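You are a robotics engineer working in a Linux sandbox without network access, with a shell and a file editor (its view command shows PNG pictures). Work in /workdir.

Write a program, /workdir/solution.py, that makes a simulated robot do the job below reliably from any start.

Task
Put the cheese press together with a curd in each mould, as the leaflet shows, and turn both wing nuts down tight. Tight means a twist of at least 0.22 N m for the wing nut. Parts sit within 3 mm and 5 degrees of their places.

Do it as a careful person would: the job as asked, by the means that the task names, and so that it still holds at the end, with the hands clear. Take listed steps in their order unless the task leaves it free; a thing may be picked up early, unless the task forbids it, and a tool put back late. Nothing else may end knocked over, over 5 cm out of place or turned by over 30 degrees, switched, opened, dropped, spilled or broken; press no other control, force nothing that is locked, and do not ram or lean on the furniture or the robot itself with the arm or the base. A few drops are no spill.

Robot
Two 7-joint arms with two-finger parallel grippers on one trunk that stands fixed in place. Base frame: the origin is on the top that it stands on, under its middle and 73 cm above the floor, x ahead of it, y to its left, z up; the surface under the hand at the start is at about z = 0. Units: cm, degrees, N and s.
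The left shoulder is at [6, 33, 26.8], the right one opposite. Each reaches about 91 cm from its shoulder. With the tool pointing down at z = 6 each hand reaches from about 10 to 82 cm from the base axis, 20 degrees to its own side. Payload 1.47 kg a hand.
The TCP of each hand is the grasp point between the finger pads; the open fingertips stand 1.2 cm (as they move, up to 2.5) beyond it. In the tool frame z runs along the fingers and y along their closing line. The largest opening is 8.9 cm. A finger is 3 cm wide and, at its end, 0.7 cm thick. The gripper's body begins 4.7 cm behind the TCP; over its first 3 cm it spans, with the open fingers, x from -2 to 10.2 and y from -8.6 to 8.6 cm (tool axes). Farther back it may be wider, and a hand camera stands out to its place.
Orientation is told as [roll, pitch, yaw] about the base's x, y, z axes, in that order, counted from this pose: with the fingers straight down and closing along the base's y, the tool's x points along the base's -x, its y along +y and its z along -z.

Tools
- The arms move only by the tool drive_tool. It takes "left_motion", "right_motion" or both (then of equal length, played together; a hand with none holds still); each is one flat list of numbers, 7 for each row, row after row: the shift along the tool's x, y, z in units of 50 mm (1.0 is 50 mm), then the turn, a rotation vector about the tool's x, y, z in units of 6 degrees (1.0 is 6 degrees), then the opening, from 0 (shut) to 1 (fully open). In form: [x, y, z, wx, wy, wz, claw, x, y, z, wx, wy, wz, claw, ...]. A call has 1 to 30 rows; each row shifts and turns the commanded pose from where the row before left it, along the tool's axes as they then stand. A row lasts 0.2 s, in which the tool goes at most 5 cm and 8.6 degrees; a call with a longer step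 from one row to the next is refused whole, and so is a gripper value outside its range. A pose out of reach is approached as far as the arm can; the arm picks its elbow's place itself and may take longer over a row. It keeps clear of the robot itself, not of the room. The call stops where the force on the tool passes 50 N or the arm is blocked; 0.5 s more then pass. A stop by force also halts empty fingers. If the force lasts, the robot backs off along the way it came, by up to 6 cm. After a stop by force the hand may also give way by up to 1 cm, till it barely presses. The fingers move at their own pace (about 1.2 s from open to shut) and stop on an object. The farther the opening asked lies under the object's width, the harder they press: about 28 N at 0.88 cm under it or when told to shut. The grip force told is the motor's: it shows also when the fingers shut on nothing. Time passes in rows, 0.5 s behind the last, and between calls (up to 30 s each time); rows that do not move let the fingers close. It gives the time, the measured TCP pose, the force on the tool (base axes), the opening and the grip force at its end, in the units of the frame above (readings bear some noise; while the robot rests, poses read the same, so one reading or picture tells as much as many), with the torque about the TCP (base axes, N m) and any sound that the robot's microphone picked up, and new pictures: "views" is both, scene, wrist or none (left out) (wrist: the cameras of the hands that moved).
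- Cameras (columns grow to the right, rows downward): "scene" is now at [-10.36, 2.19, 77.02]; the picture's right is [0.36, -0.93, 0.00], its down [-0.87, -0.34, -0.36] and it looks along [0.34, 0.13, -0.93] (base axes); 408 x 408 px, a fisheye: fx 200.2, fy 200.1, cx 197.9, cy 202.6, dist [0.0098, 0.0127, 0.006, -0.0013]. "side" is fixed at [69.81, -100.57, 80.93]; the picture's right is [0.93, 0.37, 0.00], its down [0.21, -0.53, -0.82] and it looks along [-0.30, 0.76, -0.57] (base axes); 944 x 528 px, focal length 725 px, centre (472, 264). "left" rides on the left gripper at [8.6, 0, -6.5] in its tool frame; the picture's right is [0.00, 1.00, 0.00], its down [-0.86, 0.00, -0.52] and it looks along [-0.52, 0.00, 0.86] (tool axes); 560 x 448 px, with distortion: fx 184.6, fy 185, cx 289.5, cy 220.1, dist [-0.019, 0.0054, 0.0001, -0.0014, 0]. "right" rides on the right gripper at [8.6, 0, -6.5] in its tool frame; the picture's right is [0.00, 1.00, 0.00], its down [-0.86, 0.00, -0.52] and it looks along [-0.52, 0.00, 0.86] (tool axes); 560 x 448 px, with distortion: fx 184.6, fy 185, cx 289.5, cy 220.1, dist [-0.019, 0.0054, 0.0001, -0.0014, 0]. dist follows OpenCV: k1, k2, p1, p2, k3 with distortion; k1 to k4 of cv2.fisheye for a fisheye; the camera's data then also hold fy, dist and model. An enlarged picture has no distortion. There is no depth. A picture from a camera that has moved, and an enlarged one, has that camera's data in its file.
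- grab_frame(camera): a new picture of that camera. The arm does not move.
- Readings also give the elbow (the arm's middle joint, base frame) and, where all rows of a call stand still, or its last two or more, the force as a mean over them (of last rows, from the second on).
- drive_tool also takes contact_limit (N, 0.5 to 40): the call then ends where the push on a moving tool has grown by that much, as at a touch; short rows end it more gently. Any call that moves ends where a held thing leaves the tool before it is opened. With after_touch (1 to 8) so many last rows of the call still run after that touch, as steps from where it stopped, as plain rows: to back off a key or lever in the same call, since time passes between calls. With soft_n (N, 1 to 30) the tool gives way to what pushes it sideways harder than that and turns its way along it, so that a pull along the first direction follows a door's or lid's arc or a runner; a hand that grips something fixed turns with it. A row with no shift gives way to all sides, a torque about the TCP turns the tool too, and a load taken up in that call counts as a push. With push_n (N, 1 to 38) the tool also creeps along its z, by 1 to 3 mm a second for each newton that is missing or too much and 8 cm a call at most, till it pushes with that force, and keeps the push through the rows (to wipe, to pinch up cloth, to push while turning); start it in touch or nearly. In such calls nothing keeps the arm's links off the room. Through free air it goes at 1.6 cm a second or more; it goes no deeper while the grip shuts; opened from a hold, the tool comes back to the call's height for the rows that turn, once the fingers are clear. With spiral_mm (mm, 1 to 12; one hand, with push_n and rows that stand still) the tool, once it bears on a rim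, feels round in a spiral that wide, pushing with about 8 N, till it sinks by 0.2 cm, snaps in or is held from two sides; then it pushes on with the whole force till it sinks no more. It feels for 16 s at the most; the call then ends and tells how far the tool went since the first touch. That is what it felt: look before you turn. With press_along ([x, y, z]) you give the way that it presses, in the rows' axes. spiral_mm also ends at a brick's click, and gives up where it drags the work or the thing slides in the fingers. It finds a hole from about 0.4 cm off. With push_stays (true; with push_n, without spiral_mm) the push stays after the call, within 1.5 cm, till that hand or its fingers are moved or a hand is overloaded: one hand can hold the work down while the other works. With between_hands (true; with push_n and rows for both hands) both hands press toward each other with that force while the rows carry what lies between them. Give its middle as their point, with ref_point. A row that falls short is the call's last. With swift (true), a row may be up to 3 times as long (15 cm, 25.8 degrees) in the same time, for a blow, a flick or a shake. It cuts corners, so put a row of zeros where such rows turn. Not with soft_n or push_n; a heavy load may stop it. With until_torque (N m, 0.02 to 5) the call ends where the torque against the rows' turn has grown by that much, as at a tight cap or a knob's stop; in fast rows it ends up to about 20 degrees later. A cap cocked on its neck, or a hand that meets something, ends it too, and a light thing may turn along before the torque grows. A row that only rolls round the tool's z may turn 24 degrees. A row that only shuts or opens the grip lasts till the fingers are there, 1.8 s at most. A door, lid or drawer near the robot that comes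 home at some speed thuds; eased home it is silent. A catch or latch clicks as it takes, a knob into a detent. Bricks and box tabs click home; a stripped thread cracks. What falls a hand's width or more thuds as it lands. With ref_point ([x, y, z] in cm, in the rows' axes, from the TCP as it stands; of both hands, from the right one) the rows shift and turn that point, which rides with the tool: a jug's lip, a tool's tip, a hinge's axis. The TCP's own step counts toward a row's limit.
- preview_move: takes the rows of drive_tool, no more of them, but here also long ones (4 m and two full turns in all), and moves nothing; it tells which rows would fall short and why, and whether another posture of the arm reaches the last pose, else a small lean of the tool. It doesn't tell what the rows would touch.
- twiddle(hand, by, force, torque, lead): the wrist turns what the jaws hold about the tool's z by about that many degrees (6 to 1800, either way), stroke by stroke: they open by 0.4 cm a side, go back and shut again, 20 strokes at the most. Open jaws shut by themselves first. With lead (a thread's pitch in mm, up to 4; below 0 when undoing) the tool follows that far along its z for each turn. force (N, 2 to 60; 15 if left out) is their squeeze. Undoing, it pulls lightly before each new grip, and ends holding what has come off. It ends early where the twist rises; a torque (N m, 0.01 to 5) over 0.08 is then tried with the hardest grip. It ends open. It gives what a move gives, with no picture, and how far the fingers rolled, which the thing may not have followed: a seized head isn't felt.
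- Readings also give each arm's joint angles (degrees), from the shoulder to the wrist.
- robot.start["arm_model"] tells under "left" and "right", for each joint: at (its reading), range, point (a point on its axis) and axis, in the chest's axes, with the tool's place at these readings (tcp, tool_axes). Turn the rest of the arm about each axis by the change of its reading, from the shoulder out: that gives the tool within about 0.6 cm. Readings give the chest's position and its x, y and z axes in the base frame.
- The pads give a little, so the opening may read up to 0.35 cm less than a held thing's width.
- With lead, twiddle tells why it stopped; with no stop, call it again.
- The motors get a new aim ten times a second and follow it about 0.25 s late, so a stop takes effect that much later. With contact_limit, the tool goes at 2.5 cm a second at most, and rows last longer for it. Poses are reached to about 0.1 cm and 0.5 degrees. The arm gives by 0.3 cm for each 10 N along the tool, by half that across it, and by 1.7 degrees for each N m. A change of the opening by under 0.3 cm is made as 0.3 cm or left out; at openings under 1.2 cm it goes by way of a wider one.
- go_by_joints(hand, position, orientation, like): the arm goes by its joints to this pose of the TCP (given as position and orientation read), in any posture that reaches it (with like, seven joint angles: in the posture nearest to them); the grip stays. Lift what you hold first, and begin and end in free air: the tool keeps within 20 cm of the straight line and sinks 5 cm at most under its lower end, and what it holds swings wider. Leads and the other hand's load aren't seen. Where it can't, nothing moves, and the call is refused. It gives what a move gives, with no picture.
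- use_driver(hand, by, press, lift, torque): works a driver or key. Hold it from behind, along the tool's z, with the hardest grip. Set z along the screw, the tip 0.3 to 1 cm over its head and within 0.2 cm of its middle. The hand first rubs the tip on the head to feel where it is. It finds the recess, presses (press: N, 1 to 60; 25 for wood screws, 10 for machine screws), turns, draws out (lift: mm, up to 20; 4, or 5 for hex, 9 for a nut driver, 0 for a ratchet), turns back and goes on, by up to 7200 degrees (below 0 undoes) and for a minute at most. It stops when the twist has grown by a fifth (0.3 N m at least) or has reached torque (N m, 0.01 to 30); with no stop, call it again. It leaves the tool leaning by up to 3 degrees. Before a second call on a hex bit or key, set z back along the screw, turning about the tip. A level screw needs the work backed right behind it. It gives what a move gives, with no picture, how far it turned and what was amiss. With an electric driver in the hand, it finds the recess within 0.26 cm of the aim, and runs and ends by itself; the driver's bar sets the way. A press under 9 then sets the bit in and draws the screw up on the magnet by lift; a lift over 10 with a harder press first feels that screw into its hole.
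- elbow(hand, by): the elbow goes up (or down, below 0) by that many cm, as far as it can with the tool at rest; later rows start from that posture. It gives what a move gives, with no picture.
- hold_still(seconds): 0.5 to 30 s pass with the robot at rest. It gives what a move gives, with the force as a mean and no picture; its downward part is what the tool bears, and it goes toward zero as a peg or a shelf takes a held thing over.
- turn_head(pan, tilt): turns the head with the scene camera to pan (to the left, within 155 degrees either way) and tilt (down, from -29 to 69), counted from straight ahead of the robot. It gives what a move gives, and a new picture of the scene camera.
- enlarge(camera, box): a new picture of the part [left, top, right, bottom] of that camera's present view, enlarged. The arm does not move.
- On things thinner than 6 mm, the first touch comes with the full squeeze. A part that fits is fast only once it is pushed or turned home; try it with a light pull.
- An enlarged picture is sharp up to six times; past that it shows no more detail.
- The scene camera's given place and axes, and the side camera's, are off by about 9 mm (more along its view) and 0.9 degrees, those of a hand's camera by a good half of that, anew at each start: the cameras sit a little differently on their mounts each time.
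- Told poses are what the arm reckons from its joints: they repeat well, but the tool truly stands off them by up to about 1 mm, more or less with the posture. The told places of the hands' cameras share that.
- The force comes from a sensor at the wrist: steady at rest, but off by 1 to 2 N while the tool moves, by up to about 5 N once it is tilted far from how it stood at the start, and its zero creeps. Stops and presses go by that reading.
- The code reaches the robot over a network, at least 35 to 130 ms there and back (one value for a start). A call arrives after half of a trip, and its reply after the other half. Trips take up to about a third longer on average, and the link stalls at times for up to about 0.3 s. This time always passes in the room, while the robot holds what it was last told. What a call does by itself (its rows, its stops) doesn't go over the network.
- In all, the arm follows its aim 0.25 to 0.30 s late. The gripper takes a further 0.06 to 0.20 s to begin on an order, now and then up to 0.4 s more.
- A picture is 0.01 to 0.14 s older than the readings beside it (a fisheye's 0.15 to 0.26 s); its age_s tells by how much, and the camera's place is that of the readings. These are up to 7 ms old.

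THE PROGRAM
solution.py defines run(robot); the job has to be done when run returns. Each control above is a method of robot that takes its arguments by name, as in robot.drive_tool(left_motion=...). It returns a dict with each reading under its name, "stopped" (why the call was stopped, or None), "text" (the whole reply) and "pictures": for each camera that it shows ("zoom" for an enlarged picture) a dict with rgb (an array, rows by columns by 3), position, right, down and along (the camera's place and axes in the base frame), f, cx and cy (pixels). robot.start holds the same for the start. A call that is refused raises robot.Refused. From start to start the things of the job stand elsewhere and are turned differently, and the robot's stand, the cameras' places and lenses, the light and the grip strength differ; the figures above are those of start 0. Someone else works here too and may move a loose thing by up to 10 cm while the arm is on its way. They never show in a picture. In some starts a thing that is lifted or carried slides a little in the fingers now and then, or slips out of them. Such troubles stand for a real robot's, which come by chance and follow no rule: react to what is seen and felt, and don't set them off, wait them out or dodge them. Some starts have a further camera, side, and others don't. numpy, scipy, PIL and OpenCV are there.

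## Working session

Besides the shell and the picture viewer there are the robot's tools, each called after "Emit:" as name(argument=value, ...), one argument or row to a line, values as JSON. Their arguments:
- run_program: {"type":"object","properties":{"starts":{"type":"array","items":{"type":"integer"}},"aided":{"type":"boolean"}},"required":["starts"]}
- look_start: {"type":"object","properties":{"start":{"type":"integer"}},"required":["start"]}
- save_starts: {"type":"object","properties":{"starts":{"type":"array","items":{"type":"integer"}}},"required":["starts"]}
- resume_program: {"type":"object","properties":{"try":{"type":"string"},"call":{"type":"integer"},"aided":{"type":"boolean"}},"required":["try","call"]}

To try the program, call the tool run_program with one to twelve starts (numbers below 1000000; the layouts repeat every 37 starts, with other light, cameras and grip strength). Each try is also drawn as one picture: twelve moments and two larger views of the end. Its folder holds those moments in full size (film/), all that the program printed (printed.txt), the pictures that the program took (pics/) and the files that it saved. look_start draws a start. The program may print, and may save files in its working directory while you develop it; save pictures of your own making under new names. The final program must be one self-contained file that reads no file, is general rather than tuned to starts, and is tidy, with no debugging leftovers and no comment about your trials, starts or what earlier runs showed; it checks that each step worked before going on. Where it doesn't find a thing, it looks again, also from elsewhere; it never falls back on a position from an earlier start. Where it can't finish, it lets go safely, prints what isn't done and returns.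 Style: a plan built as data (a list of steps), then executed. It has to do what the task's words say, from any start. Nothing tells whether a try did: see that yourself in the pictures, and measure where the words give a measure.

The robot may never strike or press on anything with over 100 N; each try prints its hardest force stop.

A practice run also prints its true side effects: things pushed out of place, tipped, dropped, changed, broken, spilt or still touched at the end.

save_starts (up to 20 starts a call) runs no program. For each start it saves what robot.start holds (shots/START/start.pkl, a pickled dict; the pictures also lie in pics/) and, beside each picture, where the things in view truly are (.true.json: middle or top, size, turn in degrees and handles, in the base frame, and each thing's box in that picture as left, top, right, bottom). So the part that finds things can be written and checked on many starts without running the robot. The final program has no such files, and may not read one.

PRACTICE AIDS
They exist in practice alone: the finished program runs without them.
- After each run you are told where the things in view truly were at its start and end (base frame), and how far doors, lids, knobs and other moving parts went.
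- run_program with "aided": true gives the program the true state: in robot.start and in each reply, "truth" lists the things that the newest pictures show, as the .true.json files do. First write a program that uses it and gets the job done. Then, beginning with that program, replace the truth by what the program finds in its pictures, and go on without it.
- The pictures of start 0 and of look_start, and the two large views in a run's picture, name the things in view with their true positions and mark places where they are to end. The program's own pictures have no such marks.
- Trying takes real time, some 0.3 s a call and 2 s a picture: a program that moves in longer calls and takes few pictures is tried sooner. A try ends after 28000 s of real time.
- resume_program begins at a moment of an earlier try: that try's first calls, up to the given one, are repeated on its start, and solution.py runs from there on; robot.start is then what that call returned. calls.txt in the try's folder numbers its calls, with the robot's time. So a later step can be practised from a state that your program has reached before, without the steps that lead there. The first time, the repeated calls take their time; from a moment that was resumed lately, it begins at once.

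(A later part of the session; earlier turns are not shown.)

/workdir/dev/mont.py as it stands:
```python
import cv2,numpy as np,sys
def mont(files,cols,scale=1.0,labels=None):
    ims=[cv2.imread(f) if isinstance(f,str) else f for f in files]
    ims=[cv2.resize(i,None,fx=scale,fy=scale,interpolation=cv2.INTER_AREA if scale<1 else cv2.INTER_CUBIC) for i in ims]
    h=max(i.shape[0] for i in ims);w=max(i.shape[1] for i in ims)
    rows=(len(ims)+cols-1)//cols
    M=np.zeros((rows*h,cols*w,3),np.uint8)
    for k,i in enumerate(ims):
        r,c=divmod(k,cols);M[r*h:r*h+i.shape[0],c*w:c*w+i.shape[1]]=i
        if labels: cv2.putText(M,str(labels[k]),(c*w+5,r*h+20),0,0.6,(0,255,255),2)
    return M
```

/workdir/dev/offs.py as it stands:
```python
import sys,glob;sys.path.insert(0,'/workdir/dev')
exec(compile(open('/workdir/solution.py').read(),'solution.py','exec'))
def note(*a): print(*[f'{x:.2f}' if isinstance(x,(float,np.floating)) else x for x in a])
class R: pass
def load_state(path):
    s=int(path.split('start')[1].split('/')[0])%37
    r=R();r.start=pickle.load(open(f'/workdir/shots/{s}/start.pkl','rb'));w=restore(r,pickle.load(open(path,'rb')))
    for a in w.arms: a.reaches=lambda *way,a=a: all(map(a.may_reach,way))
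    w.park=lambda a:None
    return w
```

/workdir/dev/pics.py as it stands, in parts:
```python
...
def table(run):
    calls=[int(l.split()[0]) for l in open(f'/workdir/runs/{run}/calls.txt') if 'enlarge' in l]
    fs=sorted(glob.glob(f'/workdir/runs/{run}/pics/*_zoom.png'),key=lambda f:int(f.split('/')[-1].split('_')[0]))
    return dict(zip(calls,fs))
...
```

View /workdir/runs/052_start80/film.png

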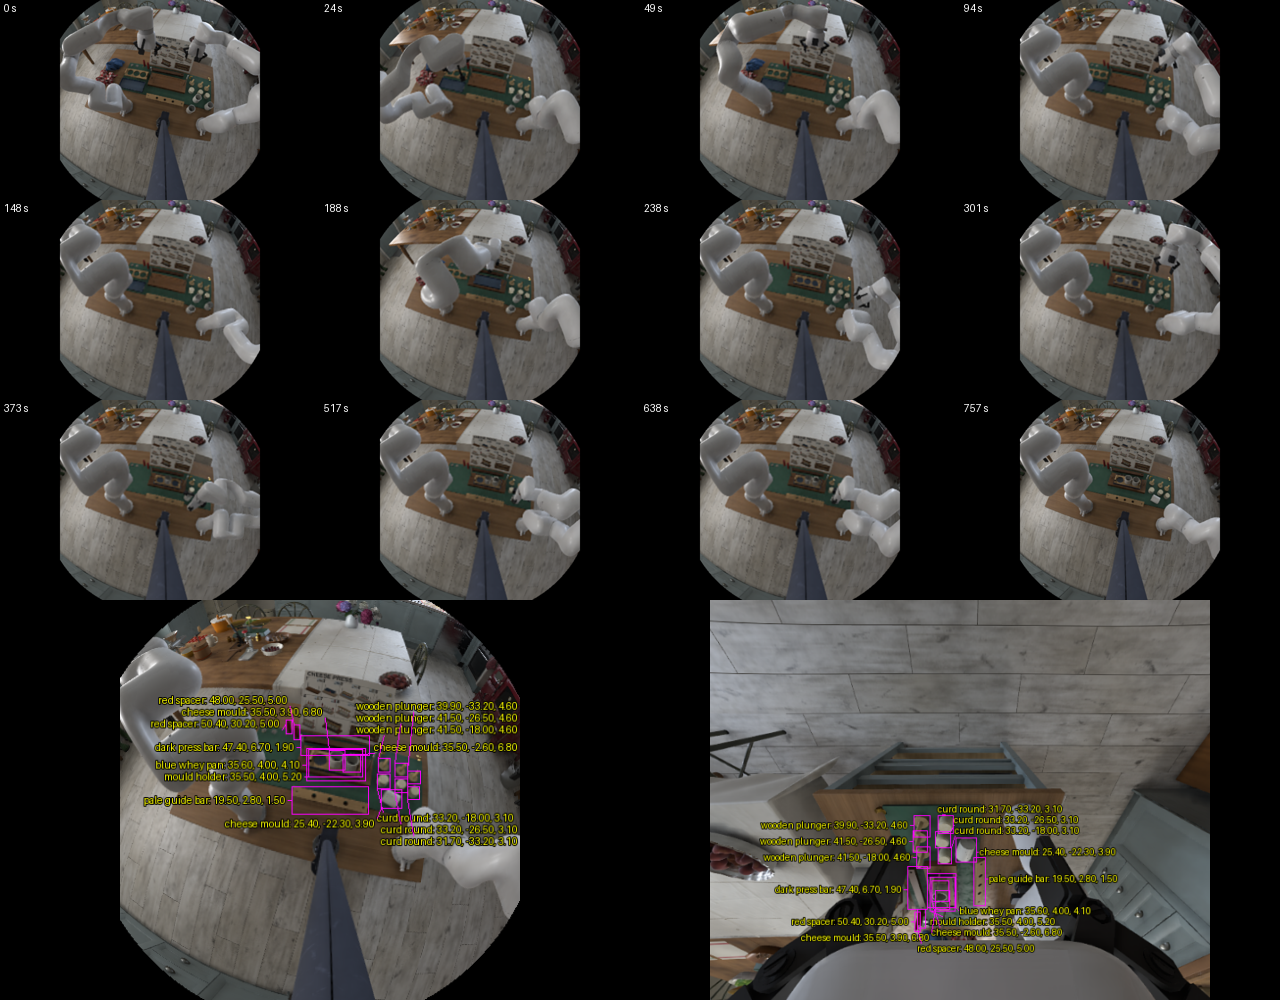

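```bash
cd /workdir; cat src/f_grasp.py
```

```text
# ---------------------------------------------------------------- choosing a grasp

STANDOFF = 9.0          # how far behind a grasp the hand stops to look
HOVER = 3.2             # how far above its place a held part is lined up
RELEASE_SLACK = 0.45    # how far each finger opens to let go


def raised(frame, height):
    return pose(Z * height) @ frame


def backed(frame, distance):
    return frame @ pose(-Z * distance)


def nearest(arms, place):
    return min(arms, key=lambda arm: np.linalg.norm(place - arm.shoulder))


class Bench:
    """What is known to be on the table."""

    def __init__(self, mat):
        self.mat = Thing(MAT, mat)
        self.fixtures = [Thing(LEAFLET, mat), Thing(MAST, pose()), *(Thing(COLUMN, pose((6, y, 0))) for y in (33, -33))]
        self.things = []

    def loose(self, kind):
        return [thing for thing in self.things if thing.kind is kind and not thing.placed]

    def missing(self, kind):
        return kind.count - sum(thing.kind is kind for thing in self.things)

    def besides(self, *left_out):
        return [thing for thing in self.things + self.fixtures if thing not in left_out]

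    def gap(self, points, room, obstacles):
        """The smallest gap, up to 2 cm, between points that need some room and the obstacles."""
        room = np.broadcast_to(room, points.shape[:-1]).ravel()
        points = points.reshape(-1, 3)
        near_low, near_high = points - room[:, None] - 2, points + room[:, None] + 2
        lowest, highest, smallest = near_low.min(0), near_high.max(0), 2.0
        for thing in obstacles:
            corners = carry(thing.pose, thing.kind.shape.corners)
            low, high = corners.min(0), corners.max(0)
            if (lowest < high).all() and (highest > low).all():
                near = ((near_low < high) & (near_high > low)).all(1)
                smallest = min(smallest, (thing.distance(points[near]) - room[near]).min(initial=2))
        return smallest

    def hand_gap(self, frames, opening, obstacles):
        """The same for the hand in some poses; below zero also if it would touch the mat or the table."""
        _, points, room = hand_model(round(opening, 1))
        points = np.array([carry(frame, points) for frame in frames])
        if (points[0, :, 2] - room - floor_under(self.mat, points[0])).min() < 0.07:
            return -1.0
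        return self.gap(points, room, obstacles)

    def arm_clears(self, arm, *frames):
        """Whether the wrist and the forearm behind a leaning hand keep clear of the press."""
        press = [thing for thing in self.things if thing.placed]
        return all(self.gap(*arm.forearm(frame), press) > 0 for frame in frames if lean(frame) < 165)

    def allows(self, arm, *frames):
        return all(map(arm.may_reach, frames)) and self.arm_clears(arm, *frames)

    def overhang(self, points):
        """How far points lie past where the table must reach: under the robot, and a little beyond the mat's ends."""
        past_mat = np.abs(carry(inverse(self.mat.pose), points)[:, 0]) - MAT_HALF[0]
        return max(0, np.minimum(np.abs(points[:, 1]) - 38, past_mat - 1.5).max())

    def free_spots(self, thing, near):
        """Upright poses on the mat with room all round, the ones nearest a place first."""
        shape, others, spots = thing.kind.shape, self.besides(thing), []
        needed, wanted, angles = (2, 5, (0, 90)) if thing.kind.long else (5, 12, (0,))
        around = circle(needed, 0.5)
        for x, y, angle in itertools.product(np.arange(-38, 39, 2.0), np.arange(-13.5, 14, 1.5), angles):
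            spot = self.mat.pose @ pose((x, y, MAT_TOP), turn(Z * angle))
            if (floor_under(self.mat, carry(spot, np.r_[0.9 * shape.corners, around])).all()
                    and self.gap(carry(spot, np.r_[shape.probes[1], around]), 0, others) > 1):
                open_air = min(other.distance(spot[None, :3, 3] + Z)[0] for other in others)
                spots.append((np.linalg.norm(spot[:3, 3] - near) - 3 * min(open_air, wanted), spot))
        chosen = []
        for _, spot in sorted(spots, key=lambda entry: entry[0]):
            if all(np.linalg.norm(spot[:3, 3] - other[:3, 3]) > 7 for other in chosen):
                chosen.append(spot)
        return chosen[:3]


@dataclass
class Goal:
    """Where a part is to go."""
    pose: np.ndarray
    rise: float = 6.0       # it comes down from this far above
    drop: float = 0.6       # it may be let go this far above
    lean: float = 62.0      # the hand may lean this far
    turns: tuple = ()       # the ways in which it may be turned there, if not just those onto itself
    final: bool = False     # it is the part's place in the press


def standing(kind, spot):
    """The goal of standing on a spot, facing any way. A squat part may be let go tilted, as it rocks upright."""
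    corners = kind.shape.corners
    foot = corners[corners[:, 2] < 0.05, 1].max()
    axis = spin(kind.pinches[0].frame)[:3, 1]
    rim = pose(np.cross(axis, Z) * foot)
    tilted = rim @ spin(axis * 30) @ inverse(rim)
    turns = [spin(Z * angle) for angle in range(0, 360, 180 if kind.long else 15)]
    squat = foot > 0.65 * kind.shape.middle[2] and not kind.long
    return Goal(spot, turns=(*turns, *(one @ tilted for one in turns if squat)))


@dataclass
class Grasp:
    cost: float
    arm: Arm
    thing: Thing
    pinch: Pinch
    hold: np.ndarray        # the part's pose in the tool frame
    opening: float
    taken: np.ndarray       # the turn onto itself by which the part's pose is counted when it is taken...
    put: np.ndarray         # ... and the turn of the goal by which it is put down
    drop: float
    origin: np.ndarray = None   # where the tool took it

    @property
    def tool(self):
        """The tool's pose when it closes on the part."""
        return self.thing.pose @ unrolling(self.thing.pose, self.pinch.askew) @ self.taken @ inverse(self.hold)


@functools.cache
def holds(kind):
    """The ways to hold a part, cheapest first: (cost, pinch, the tool's pose in the part's frame)."""
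    found, abouts = [], (0,) if kind.round else (0, 180)
    for rank, pinch in enumerate(kind.pinches):
        for pitch in {sign * pitch for pitch in pinch.pitches for sign in (-1, 1)}:
            asides = (0, -pinch.aside, pinch.aside) if 30 < abs(pitch) <= 120 else (0,)
            for (order, depth), about, aside in itertools.product(enumerate(pinch.depths), abouts, asides):
                tool = (pose(pinch.middle) @ spin(pinch.frame) @ spin(Z * about) @ spin(Y * pitch)
                        @ pose(axes=DOWN) @ pose((aside, 0, depth - fingertip(pinch.width))))
                if kind.shape.distance(carry(tool, hand_model(round(pinch.width + 0.3, 1))[1])).min() > -0.04:
                    found.append((2 * rank + 0.06 * abs(pitch) + 0.6 * order + 0.5 * abs(aside), pinch, tool))
    return sorted(found, key=lambda entry: entry[0])


def symmetries(kind, frame):
    """The turns of a part onto itself that are worth trying, if it stands so."""
    level = heading(frame[2, :2]) if kind.round and lean(frame) > 2 else 0
    any_way = kind.round and lean(frame) < 60
    turns = [spin(Z * (level + angle)) for angle in range(0, 360, 15 if any_way else 180)]
    if kind.flips and lean(frame) > 45:
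        turns += [one @ turned_over(kind) for one in turns]
    return turns


def unrolling(frame, limit):
    """The turn about its z, up to a limit, that makes a lying part's x level."""
    roll = wrap(2 * heading((frame[2, 1], frame[2, 0]))) / 2 if 45 < lean(frame) < 135 else 0
    return spin(-Z * np.clip(roll, -limit, limit))


def posture_cost(arm, tool):
    distance, *_, tilt_x, tilt_y, twist = arm.coordinates(tool)
    folded = max(0, 25 - arm.coordinates(backed(tool, 24.7))[0])
    stretched = max(0, distance - 40)
    return 0.03 * np.hypot(tilt_x, tilt_y) + 0.6 * (twist / 150) ** 4 + (stretched / 16) ** 2 + (folded / 6) ** 2


def ways_to_take(bench, arms, thing, pinch, tool):
    """For each arm, the ways in which it can close on a part with this hold: (cost, symmetry, opening)."""
    ways, others = {arm: [] for arm in arms}, bench.besides(thing)
    if pinch.scoops and pinch.askew and np.ptp(floor_under(bench.mat, carry(thing.pose, thing.kind.shape.corners))):
        return ways     # over the mat's edge it would roll away from the fingers
    for symmetry in symmetries(thing.kind, thing.pose):
        at = thing.pose @ unrolling(thing.pose, pinch.askew) @ symmetry @ tool
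        able = [arm for arm in arms if lean(at) > 118 and bench.allows(arm, at, backed(at, STANDOFF))]
        if not able or bench.hand_gap([at], pinch.width, others) < 0.05:
            continue
        for slack in (0.9, 0.5):
            opening = min(pinch.width + 2 * slack, FULL_OPENING)
            approach = [backed(at, distance) for distance in (0, 1.2, 3, 6, STANDOFF)]
            gap = bench.hand_gap(approach, opening, others)
            if gap > 0.15 and bench.hand_gap(approach[:2], opening, [thing]) > 0.1:
                # Cloths and other clutter lie beside the mat, so the hand keeps to it where it can.
                off_mat = max(0, MAT.shape.distance(carry(inverse(bench.mat.pose), backed(at, 2)[:3, 3]) * [1, 1, 0]))
                cost = 2 * max(0, 1.2 - gap) + 0.9 - slack + 2 * abs(at[2, 1]) + 0.4 * off_mat
                for arm in able:
                    ways[arm].append((cost + posture_cost(arm, at), symmetry, opening))
                break
    return ways


def ways_to_put(bench, arms, thing, pinch, tool, goal):
    """For each arm, the ways in which it can leave a part at a goal: (cost, symmetry, drop)."""
    ways, others = {arm: [] for arm in arms}, bench.besides(thing)
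    opening = min(pinch.width + 2 * RELEASE_SLACK, FULL_OPENING)
    widths, drops = (pinch.width, opening), np.r_[np.arange(0, goal.drop, 0.15), goal.drop]
    limit = 20 if pinch.makeshift else goal.lean
    for symmetry in goal.turns or symmetries(thing.kind, goal.pose):
        at = goal.pose @ symmetry @ tool
        able = [arm for arm in arms if lean(at) > 180 - limit and bench.allows(arm, at, raised(at, goal.rise))]
        if not able or bench.hand_gap([raised(at, goal.drop)], opening, others) < 0.12:
            continue
        drop = next((drop for drop in drops
                     if all(bench.hand_gap([raised(at, drop)], width, others) > 0.12 for width in widths)), None)
        if drop is not None:
            gap = bench.hand_gap([raised(at, drop + up) for up in (1.2, 3, 5, 7.5, 10, 13)], opening, others)
            for arm in able if gap > 0.2 else ():
                cost = posture_cost(arm, at) + 2 * max(0, 1.2 - gap) + 1.5 * drop / (goal.drop + 0.1)
                ways[arm].append((cost + 30 * (1 - abs(symmetry[2, 2])), symmetry, drop))
    return ways


def on_its_side(kind, spot, bearing, roll=0):
    """A part laid on a spot, with its top toward a bearing."""
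    frame = pose(spot[:3, 3], turn(Z * (bearing + 90)) @ turn(X * 90) @ turn(Z * roll)) @ pose(-kind.shape.middle)
    return raised(frame, spot[2, 3] - carry(frame, kind.shape.corners)[:, 2].min())


def grasps(bench, arms, thing, goal):
    """Grasps that bring a thing to a goal without a collision, cheapest first."""
    found = []
    for base_cost, pinch, tool in holds(thing.kind):
        found.sort(key=lambda grasp: grasp.cost)
        while found and found[0].cost < base_cost + 2.5:
            yield found.pop(0)
        if goal.final and pinch.makeshift:
            continue
        takes = ways_to_take(bench, arms, thing, pinch, tool)
        able = [arm for arm in arms if takes[arm]]
        puts = ways_to_put(bench, able, thing, pinch, tool, goal) if able else {}
        for arm in able:
            pairs = []
            for (take_cost, taken, opening), (put_cost, put, drop) in itertools.product(takes[arm], puts[arm]):
                twist = wrap(heading((thing.pose @ taken)[:3, 1]) - heading((goal.pose @ put)[:3, 1]))
                pairs.append(Grasp(base_cost + take_cost + put_cost + abs(twist) / 400, arm, thing, pinch,
                                   inverse(tool), opening, taken, put, drop))
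            found += sorted(pairs, key=lambda grasp: grasp.cost)[:12:4]
    yield from sorted(found, key=lambda grasp: grasp.cost)


def can_move(bench, arms, thing, goal, supposed, frame):
    """Whether a hand could bring a thing to a goal, if it or another thing lay in this pose."""
    present, supposed.pose = supposed.pose, frame
    found = any(grasps(bench, arms, thing, goal))
    supposed.pose = present
    return found


def waypoints(bench, arms, spots):
    """(thing, goal) pairs that lay a thing where it can be stood up, or else a nut so that it rolls flat."""
    for (thing, spot), aside in itertools.product(spots, (45, -45, 0, 90, -90)):
        arm = nearest(arms, spot[:3, 3])
        laid = on_its_side(thing.kind, spot, heading(arm.shoulder - spot[:3, 3]) + aside)
        if not thing.kind.long and can_move(bench, [arm], thing, standing(thing.kind, spot), thing, laid):
            yield thing, Goal(laid, drop=0.15 if thing.kind is NUT else 0.6)
    for roll, (thing, spot), bearing in itertools.product((35, -35, 55, -55), spots, (180, 90, -90, 0)):
        if thing.kind is NUT and abs(thing.pose[2, 0]) > 0.4:
            yield thing, Goal(on_its_side(NUT, spot, bearing, roll), drop=0.3)


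def clearings(bench, arms, things, goal):
    """(neighbour, goal) pairs that set a loose neighbour a little aside, so that one of these things can be taken."""
    for distance, thing, other in itertools.product((2, 4), things, bench.things):
        body = carry(other.pose, other.kind.shape.probes[2])
        if other.placed or other is thing or lean(other.pose) > 2 or thing.distance(body).min() > 3:
            continue
        for shift in circle(distance, 0, count=12):
            frame = pose(shift) @ other.pose
            if (floor_under(bench.mat, frame[:3, 3] + circle(2.5, 0)).all() and frame[2, 3] > MAT_TOP / 2
                    and bench.gap(body + shift, 0, bench.besides(other)) > 0.8
                    and can_move(bench, arms, thing, goal, other, frame)):
                yield other, Goal(frame)


def ways_out(bench, arms, thing, body, goal):
    """The ways in which a thing could slide into the open: (cost, bearing, distance)."""
    on_mat, long = body[:, 2].min() > MAT_TOP / 2, thing.kind.long
    bearings = heading(thing.pose[:3, 0]) + np.array([0, 180]) if long else np.arange(0, 360, 15)
    for bearing, distance in itertools.product(bearings, (4, 9, 14, 19) if long else (4,)):
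        shift = turn(Z * bearing) @ X * distance
        past_edge = (np.abs(carry(inverse(bench.mat.pose), body + shift))[:, :2] - MAT_HALF).max(1)
        room = -past_edge.max() if on_mat else past_edge.min()
        gap = bench.gap(np.array([body + shift / 2, body + shift]), 0, bench.besides(thing))
        if long:
            pushed = pose(shift) @ thing.pose
            fit = room > -3 and gap > -0.2 and can_move(bench, arms, thing, replace(goal, final=False), thing, pushed)
        else:
            fit = room > 0 and gap > 0.2 and past_edge.mean() < 8
        if fit and bench.overhang(body + shift) <= bench.overhang(body):
            yield distance / 4 - min(room, 3) - gap, bearing, distance


def pushes(bench, thing, body, bearing, distance):
    """The tool's tracks that push a thing from behind: (cost, poses)."""
    along, across = (turn(Z * bearing) @ axis for axis in (X, Y))
    behind = thing.middle + along * (((body - thing.middle) @ along).min() - 1.4)
    track = behind + np.outer(np.linspace(0, distance + 0.75, 2 + distance), along)
    swept = track + np.outer((1.6, -1.6), across)[:, None] - 0.8 * along
    track[:, 2] = max(floor_under(bench.mat, swept).max() + 0.2, body[:, 2].max() - 1.2) + fingertip(0)
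    steadiness = min(np.ptp(body @ across) / np.ptp(body @ along), 3)
    for side in (-90, 90):
        frames = [pose(place, turn(Z * (bearing + side)) @ DOWN) for place in track]
        if bench.hand_gap([raised(frames[0], height) for height in (0, 3, 6)], 0, [thing]) > 0.1:
            yield -0.5 * steadiness, frames


def fingerholds(bench, thing, body):
    """Tool poses in which the shut fingertips bear on a low thing near its middle, best first: (cost, pose)."""
    found = []
    for radius, bearing, facing in itertools.product((0.4, 1, 1.6, 2), range(0, 360, 20), range(0, 360, 20)):
        tool = pose(thing.middle + turn(Z * bearing) @ X * radius, turn(Z * facing) @ DOWN)
        outside = (np.abs(carry(inverse(tool), body))[:, :2] - (1.5, 0.65)).max(1)
        first_met = np.argmax(body[:, 2] - 3 * np.maximum(outside, 0))
        off_middle = np.linalg.norm((body[first_met] - thing.middle)[:2])
        if np.ptp(body[:, 2]) < 3 and outside[first_met] < -0.15 and off_middle < 2.4:
            tool[2, 3] = body[first_met, 2] + fingertip(0)
            gap = bench.hand_gap([raised(tool, height) for height in (0, 3, 6)], 0, bench.besides(thing))
            if gap > 0.1:
                found.append((2 * off_middle + outside[first_met] - 2 * min(gap, 0.6), tool))
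    return sorted(found, key=lambda entry: entry[0])[:8]


def slides(bench, arms, thing, goal):
    """Ways to slide a thing with the shut fingers: (cost, arm, first and last tool pose, whether from on top)."""
    body = carry(thing.pose, np.r_[thing.kind.shape.corners, thing.kind.shape.probes[2]])
    on_top = [] if thing.kind.long else fingerholds(bench, thing, body)
    for way_cost, bearing, distance in ways_out(bench, arms, thing, body, goal):
        steps = np.outer(np.arange(distance + 1), turn(Z * bearing) @ X)
        tracks = [(cost, frames, False) for cost, frames in pushes(bench, thing, body, bearing, distance)]
        tracks += [(cost + 6, [pose(step) @ tool for step in steps], True) for cost, tool in on_top]
        for cost, frames, drags in tracks:
            down = [raised(frames[0], height) for height in (3, 6, STANDOFF)]
            able = [arm for arm in arms if bench.allows(arm, frames[0], frames[-1])]
            if able and bench.hand_gap(frames + down, 0, bench.besides(thing)) > 0.1:
                for arm in able:
                    yield way_cost + cost + posture_cost(arm, frames[0]), arm, frames[0], frames[-1], drags
```

```bash
cd /workdir; cat dev/pics.py; cat dev/replay.py | head -60; ls runs/052_start80/pics/*.png | sed 's/.*\///; s/_zoom.png//' | tr '\n' ' '; cat runs/052_start80/pics/365_zoom.json | head -c 700; sed -n 268,345p solution.py
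```

```text
import sys,glob,cv2,re;sys.path.insert(0,'/workdir/dev')
from mont import mont
# usage: pics.py cols scale run lo hi  : the program's own pictures between two calls
def table(run):
    calls=[int(l.split()[0]) for l in open(f'/workdir/runs/{run}/calls.txt') if 'enlarge' in l]
    fs=sorted(glob.glob(f'/workdir/runs/{run}/pics/*_zoom.png'),key=lambda f:int(f.split('/')[-1].split('_')[0]))
    return dict(zip(calls,fs))
if __name__=='__main__':
    T=table(sys.argv[3]);c=[k for k in T if int(sys.argv[4])<=k<=int(sys.argv[5])]
    cv2.imwrite('/tmp/m.jpg',mont([T[k] for k in c],int(sys.argv[1]),float(sys.argv[2]),c),[1,88]);print([T[k].split('/')[-1] for k in c])
exec(open('/workdir/dev/offs.py').read())
import json,resource
def rss(): return resource.getrusage(resource.RUSAGE_SELF).ru_maxrss//1024
@functools.cache
def sides(run): return max((pickle.load(open(f,'rb')).get('sides',{}) for f in glob.glob(f'/workdir/runs/{run}/state_*.pkl')),key=len)
def views_of(run,first,last,w=None,opening=8.9):
    V=[]
    files=sorted(glob.glob(f'/workdir/runs/{run}/pics/*_zoom.json'),key=lambda f:int(f.split('/')[-1].split('_')[0]))
    for (k,cam),f in zip(sorted(sides(run).items()),files):
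        if first<=k<=last:
            f=f[:-5]
            c=json.load(open(f+'.json'));c['rgb']=cv2.imread(f+'.png')[...,::-1].copy();side=1 if cam=='left' else -1
            v=View(c,w.arms[side<0].correction if w else np.eye(4),side);v.hand=[(hand_model(opening)[0],v.tool,.12)];v.call=k;V.append(v)
    return V
def survey_of(run):
    w=load_state(f'/workdir/runs/{run}/state_00.pkl');return w,[v for v in views_of(run,0,_N[0],w) if v.focal>250 and not (v.call<10 and int(run[:3])>43)]
def feats(view):
    rgb=cv2.GaussianBlur(view.rgb,(0,0),0.8).astype(np.float32);green=is_green(rgb)
    mat=np.median(rgb[green],axis=0) if green.mean()>0.01 else rgb.mean()*np.array([0.5,0.72,0.6])
    logs=np.log((rgb+4)/(mat+4));return np.stack([logs[...,0]-logs[...,1],logs[...,2]-logs[...,1],logs[...,1]],-1)
000_left.png 000_right.png 000_scene.png 000_side.png 003 008 015 021 025 030 035 039 044 049 053 058 068 073 077 082 086 091 096 100 105 117 121 129 134 142 147 155 160 166 173 181 188 193 196 200 207 212 220 228 232 237 241 247 257 262 266 270 282 290 294 298 303 309 316 320 335 343 347 357 365 369 379 387 391 401 409 413 423 431 435 445 452 456 467 474 478 489 496 500 510 518 522 532 539 543 554 561 565 575 583 587 597 604 608 {"position": [23.19, -29.65, 17.45], "right": [-0.9636, 0.2674, 0.0001], "down": [0.2314, 0.8336, 0.5016], "along": [0.134, 0.4834, -0.8651], "f": 437.7, "cx": 268.7, "cy": 88.8, "age_s": 0.131}

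@dataclass(frozen=True)
class Pinch:
    """A place to take a part by. Unless frame turns it, the hand comes from above and closes along the part's y."""
    middle: tuple
    width: float
    depths: tuple                       # how far past the middle the fingertips may go, best first
    pitches: tuple = (0,)               # how far the hand may lean about the closing line
    frame: tuple = (0, 0, 0)
    squeeze: float = 1.0                # how far under the width the fingers are told to close
    aside: float = 0.95                 # how far off the pads' middle a leaning hand may take it
    askew: float = 0.0                  # how far a lying part may be rolled out of line with the fingers
    scoops: bool = False                # the fingertips have to close right on the surface
    makeshift: bool = False             # only good for shifting the part to where it can be taken better


@dataclass(frozen=True, eq=False)
class Kind:
    name: str
    shape: Shape
    colour: str = ""
    count: int = 1
    pinches: tuple = ()
    round: bool = False                 # the same however it is turned about its z
    flips: bool = False                 # the same upside down
    drop: float = 0.0                   # how far above its seat it may be let go
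    squeezed: Shape = None              # its shape between the fingers, if it is soft

    @property
    def long(self):
        return self.shape.reach > 10


def bar_pinches(width, height):
    """By the middle; else nearer an end, or by what stands above the mat if the bar lies right beside it."""
    middle = Pinch((0, 0, height / 2), width, (height / 2 - 0.27, 0.05, -0.2))
    upper_edges = replace(middle, depths=(height / 2 - MAT_TOP - 0.13,), scoops=True)
    others = (middle, 3.5), (middle, 6.5), (middle, 9), (upper_edges, 0), (upper_edges, 5), (middle, 11.5)
    return middle, *(replace(pinch, middle=(x, 0, height / 2), makeshift=True) for pinch, x in others)


ANY_PITCH = (0, 15, 30, 45, 57)
LENGTHWISE, ENDWISE = (0, 0, 90), (90, 0, 0)
MAT = Kind("mat", Shape([slab(*MAT_HALF, MAT_TOP)], [rectangle(*MAT_HALF, MAT_TOP)], step=1.0))
BASE = Kind("base", base_shape(), "brown")
PAN = Kind("pan", pan_shape(), "blue", 1, (Pinch((0, 4.85, 1.4), 0.3, (0.75, 0.4)),), drop=0.4)
HOLDER = Kind("mould holder", holder_shape(), "pale", 1,
              (Pinch((0, 0, 0.6), 8.0, (0.3,), frame=LENGTHWISE), Pinch((3.35, 0, 0.6), 1.3, (0.3,), frame=LENGTHWISE)))
MOULD = Kind("mould", tube_shape(2.9, 2.6, 6.5, FLOOR), "grey", 3,
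             (Pinch((0, 0, 4.8), 5.8, (1.2, 0.5), ANY_PITCH), Pinch((0, 0, 2.5), 5.8, (0.8,), (90, 135))), True)
CURD = Kind("curd", curd_shape(), "cream", 3, (Pinch((0, 0, 3.2), 4.7, (0.5,), ANY_PITCH, squeeze=0.65),),
            True, True, 3.9, curd_shape(0.91))
PLUNGER = Kind("plunger", plunger_shape(), "pale", 3,
               (Pinch((0, 0, 5.5), 1.6, (1.0, 0.4), ANY_PITCH), Pinch((0, 0, 4.2), 1.6, (0.7, 0.3), (75, 90, 105))),
               True)
SPACER = Kind("spacer", tube_shape(1.0, 0.45, 8), "red", 2,
              (Pinch((0, 0, 7), 2.0, (0.9, 0.3), ANY_PITCH), Pinch((0, 0, 4.5), 2.0, (0.7, 0.3), (33, 45, 57, 90))),
              True, True, 3.6)
GUIDE_BAR = Kind("guide bar", bar_shape(2.0, 1.4, [(0.47, x) for x in RODS] + [(0.95, x) for x in MOULDS]), "pale", 1,
                 bar_pinches(4.0, 1.4), flips=True)
PRESS_BAR = Kind("press bar", bar_shape(1.6, 1.8, [(0.47, x) for x in RODS]), "dark", 1,
                 bar_pinches(3.2, 1.8), flips=True)
WASHER = Kind("washer", tube_shape(1.4, 0.45, 0.5, step=0.25), "grey", 2,
              (Pinch((0, 0, 0.25), 2.8, (0.5, 0.13), (0, 15)), Pinch((0.6, 0, 0.25), 2.8, (0.13,))), True, True, 0.9)
BY_THE_WING_TIPS = Pinch((0, 0, 1.4), 4.6, (0.9, 0.6), (0, 135), LENGTHWISE)
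OFF_THE_SURFACE = Pinch((0, 0, 1.4), 4.6, (0.72, 0.55, 0.4), (90, 120), LENGTHWISE, aside=0.6, askew=21, scoops=True)
BY_TOP_AND_FOOT = Pinch((0, 0, 1.14), 2.28, (0.72, 0.55), (0,), ENDWISE, askew=21)
BY_THE_HUB_FACES = Pinch((0, -0.55, 0.615), 1.23, (0.3,), (0,), ENDWISE, makeshift=True)
BY_ONE_WING = Pinch((1.75, 0, 1.4), 0.3, (0.7,), (33, 45, 57, 90))
ASLANT = Pinch((0, 0, 1.4), 4.6, (0.7, 0.45), (18,), LENGTHWISE, makeshift=True)
NUT = Kind("wing nut", nut_shape(), "brass", 2,
           (BY_THE_WING_TIPS, OFF_THE_SURFACE, BY_TOP_AND_FOOT, BY_THE_HUB_FACES, BY_ONE_WING, ASLANT))
PARTS = (PAN, HOLDER, GUIDE_BAR, PRESS_BAR, MOULD, CURD, PLUNGER, SPACER, NUT, WASHER)

# To keep clear of: the arms' columns, the head's mast, the idle hand, and the leaflet's stand (in the mat's frame).
COLUMN = Kind("column", Shape([drum(6.8, 0, 22)]))
MAST = Kind("mast", Shape([drum(5.6, 0, 4), box((-4.5, 4.5), (-4, 4), (0, 11)), box((-10, 7.5), (-2.7, 2.7), (5, 13)),
```

```bash
cd /workdir; python3 dev/pics.py 4 0.7 052_start80 270 395
```

```text
['309_zoom.png', '316_zoom.png', '320_zoom.png', '335_zoom.png', '343_zoom.png', '347_zoom.png', '357_zoom.png', '365_zoom.png', '369_zoom.png', '379_zoom.png', '387_zoom.png', '391_zoom.png', '401_zoom.png', '409_zoom.png', '413_zoom.png', '423_zoom.png', '431_zoom.png', '435_zoom.png']
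```

View /tmp/m.jpg

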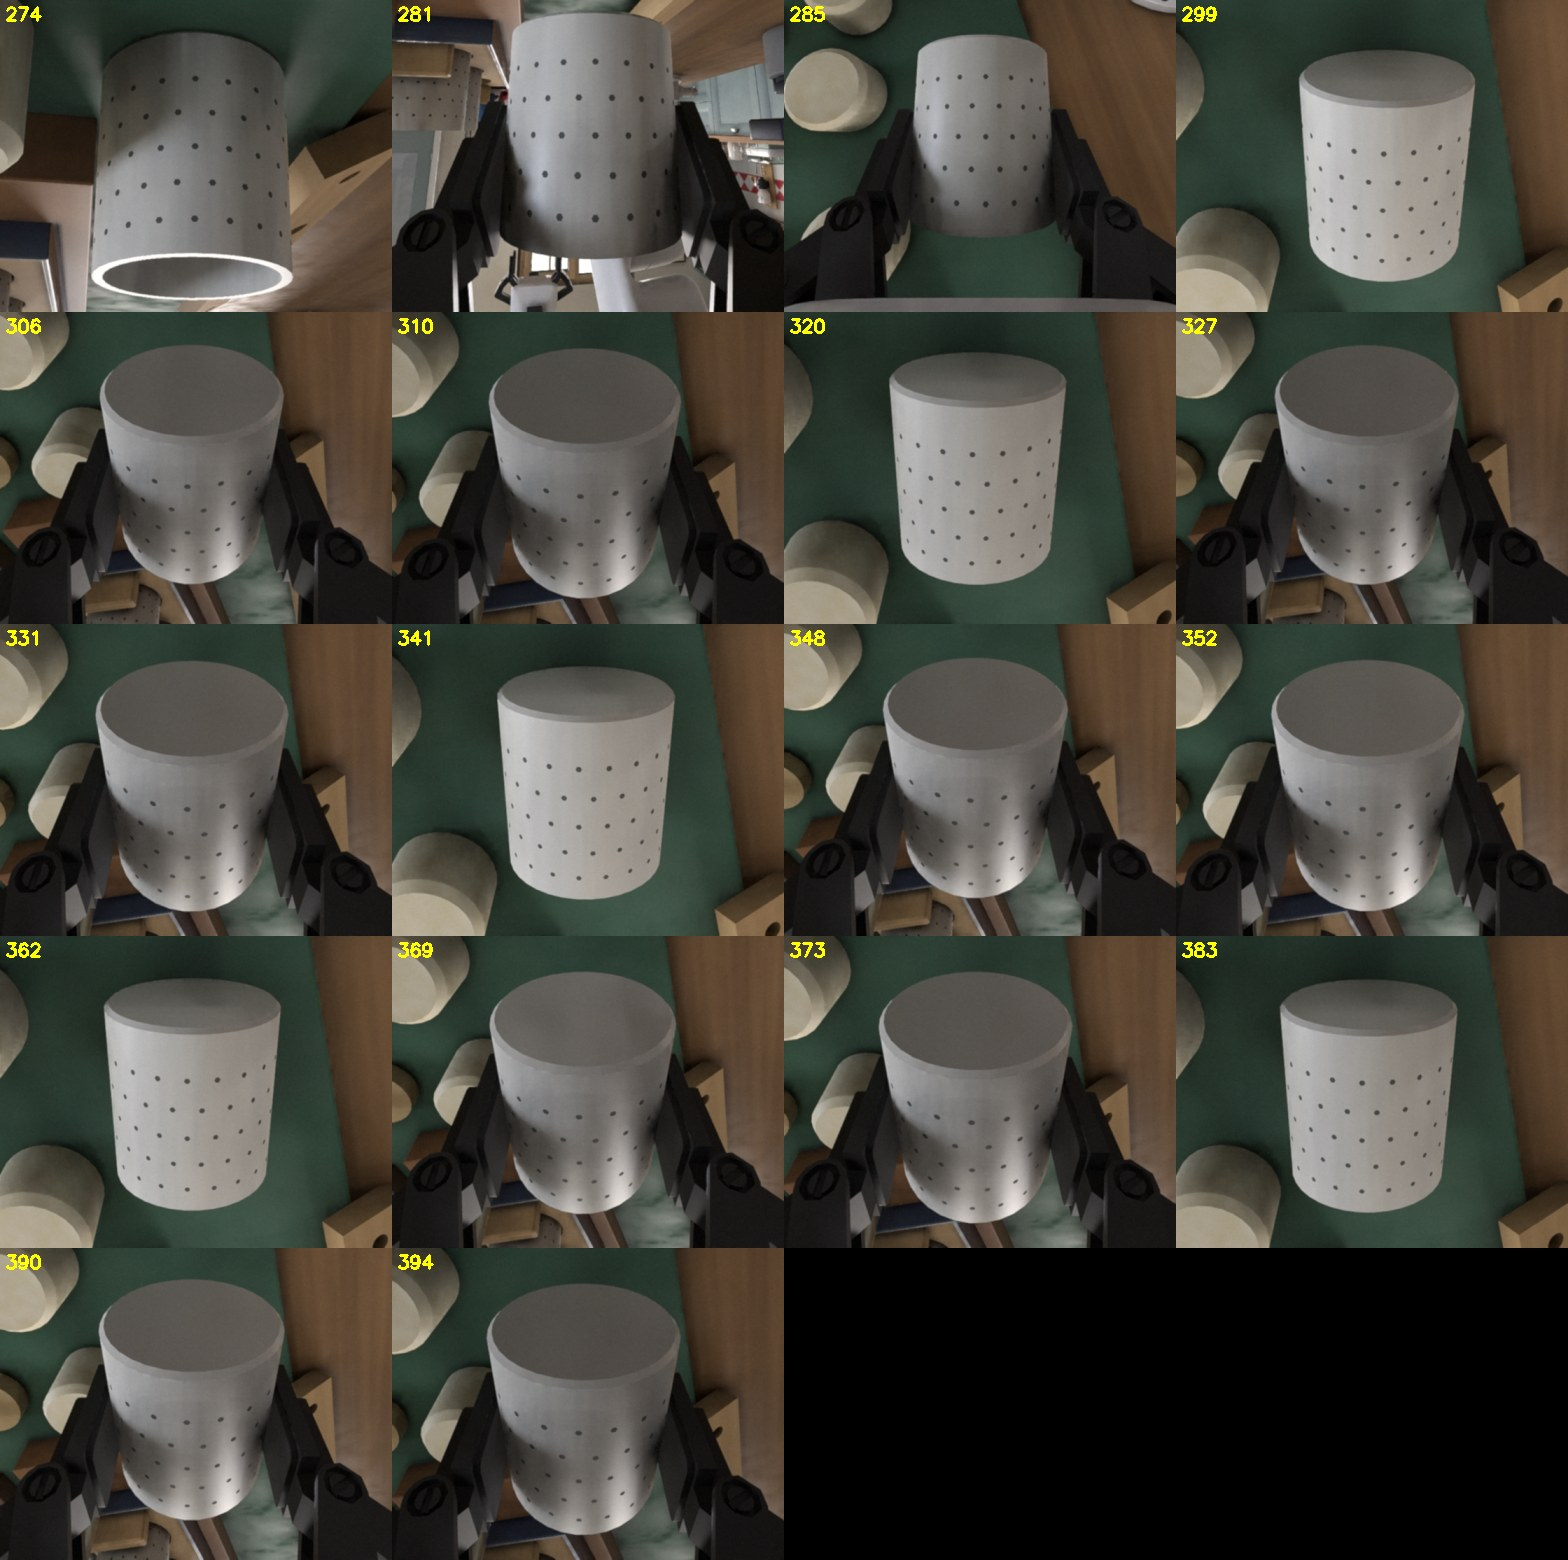

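```bash
cd /workdir; python3 dev/pics.py 4 0.7 052_start80 180 275; for f in 309 316 320 335 343 347; do cat runs/052_start80/pics/${f}_zoom.json; echo; done; cat dev/offs.py; sed -n 1,40p dev/mc.py
```

```text
['212_zoom.png', '220_zoom.png', '228_zoom.png', '232_zoom.png', '237_zoom.png', '241_zoom.png', '247_zoom.png', '257_zoom.png', '262_zoom.png', '266_zoom.png', '270_zoom.png', '282_zoom.png', '290_zoom.png', '294_zoom.png', '298_zoom.png', '303_zoom.png', '309_zoom.png']
{"position": [28.78, -32.67, 11.91], "right": [-0.985, -0.1726, 0.0017], "down": [-0.048, 0.2833, 0.9578], "along": [-0.1659, 0.9433, -0.2873], "f": 920.2, "cx": 284.8, "cy": 334.2, "age_s": 0.11}
{"position": [28.14, -26.63, 10.05], "right": [-0.9845, -0.1753, -0.0007], "down": [-0.0442, 0.244, 0.9687], "along": [-0.1697, 0.9538, -0.248], "f": 474.8, "cx": 280.9, "cy": 59.4, "age_s": 0.122}
{"position": [25.43, -21.52, 19.34], "right": [-0.9658, 0.2595, 0.0086], "down": [0.2484, 0.9332, -0.2598], "along": [-0.0756, -0.2488, -0.9656], "f": 386.0, "cx": 280.2, "cy": 86.2, "age_s": 0.109}
{"position": [23.18, -29.59, 20.76], "right": [-0.9648, 0.2629, 0.0014], "down": [0.2261, 0.8275, 0.5139], "along": [0.1339, 0.4961, -0.8579], "f": 755.4, "cx": 276.0, "cy": 277.8, "age_s": 0.118}
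{"position": [22.82, -29.23, 17.43], "right": [-0.9668, 0.2555, -0.0017], "down": [0.2194, 0.8339, 0.5065], "along": [0.1309, 0.4892, -0.8623], "f": 437.7, "cx": 270.0, "cy": 89.0, "age_s": 0.125}
{"position": [23.19, -29.63, 16.36], "right": [-0.9646, 0.2639, 0.0059], "down": [0.2309, 0.833, 0.5028], "along": [0.1278, 0.4864, -0.8644], "f": 457.3, "cx": 271.4, "cy": 95.8, "age_s": 0.128}
import sys,glob;sys.path.insert(0,'/workdir/dev')
exec(compile(open('/workdir/solution.py').read(),'solution.py','exec'))
def note(*a): print(*[f'{x:.2f}' if isinstance(x,(float,np.floating)) else x for x in a])
class R: pass
def load_state(path):
    s=int(path.split('start')[1].split('/')[0])%37
    r=R();r.start=pickle.load(open(f'/workdir/shots/{s}/start.pkl','rb'));w=restore(r,pickle.load(open(path,'rb')))
    for a in w.arms: a.reaches=lambda *way,a=a: all(map(a.may_reach,way))
    w.park=lambda a:None
    return w
exec(open('/workdir/dev/offs.py').read())
def note(*a): pass
rng=np.random.default_rng(int(sys.argv[2]) if len(sys.argv)>2 else 0)
CL={'mould':(3,[(90,0),(180,0)]),'curd':(7,[(90,0)]),'plunger':(10,[(106.5,0)]),'spacer':(12,[(90,0)]),'washer':(16,[(0,0),(90,0)]),'guide bar':(13,[(90,0)]),'press bar':(14,[(90,0)]),'wing nut':(18,[(90,18),(122,0),(180,0)]),'mould holder':(1,[(90,0),(180,0)]),'pan':(0,[(180,0)])}
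for name in sys.argv[1].split(','):
  i,poses=CL[name];step=PLAN[i+1]
  for tilt,roll in poses:
    res=[];t0=time.time()
    for k in range(10):
        run=['025_start2','025_start15','025_start1'][k%3]
        w=load_state(f'/workdir/runs/{run}/state_{i:02d}.pkl');b=w.bench;th=b.loose(step.kind)[0]
        b.things=[t for t in b.things if t is th or t.kind is not th.kind or t.placed]
        while 1:
            p=b.mat.pose[:3,3]+[rng.uniform(-21,15),rng.uniform(-47,47),0]
            f=pose(p,turn(Z*rng.uniform(0,360))@turn(X*tilt)@turn(Z*roll))@pose(-th.kind.shape.middle)
            C=carry(f,th.kind.shape.corners);fl=floor_under(b.mat,C)
            if fl.min()!=fl.max(): continue
            f=raised(f,fl[0]-C[:,2].min())
            if b.gap(carry(f,np.r_[th.kind.shape.corners,th.kind.shape.probes[0]]),0,b.besides(th))>0.3: break
        th.pose=f;m0=th.middle-b.mat.pose[:3,3];log=''
        def shift(thing,goal):
            g=w.choose([thing],goal)
            if g:
                globals()['log']+='s' if lean(goal.pose)<45 else f'l{g.drop:.2f}_'
                sp=goal.pose@g.put;thing.pose=sp if lean(sp)>45 else levelled(sp,MAT_TOP)
                if thing.kind is NUT and 45<lean(sp): thing.pose=on_its_side(NUT,pose((*thing.middle[:2],1)),heading(sp[:3,2]),18)
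            return g is not None
        def nudge(thing,goal):
            global log
            ways=sorted(slides(b,w.arms,thing,goal),key=lambda e:e[0])
            if ways:
                _,arm,s,e,dr=ways[0];thing.pose=pose((e-s)[:3,3]-0.75*unit((e-s)[:3,3]))@thing.pose;log+="pd"[dr]
                if thing.kind is NUT and lean(thing.pose)>170: thing.pose=on_its_side(NUT,pose((*thing.middle[:2],thing.middle[2]-1.14)),heading((e-s)[:3,3])+180,18)
            return bool(ways)
        w.shift=shift;w.nudge=nudge;w.look_afresh=lambda t:None;seat=w.seat(step);goal=Goal(seat,step.entry+HOVER,step.kind.drop,3 if step.kind is NUT else 62,final=True)
        try:
            for n in range(7):
                if w.choose([th],goal): log+=str(n);break
                w.rearrange([th],goal)
            else: log+='LOOP'
```

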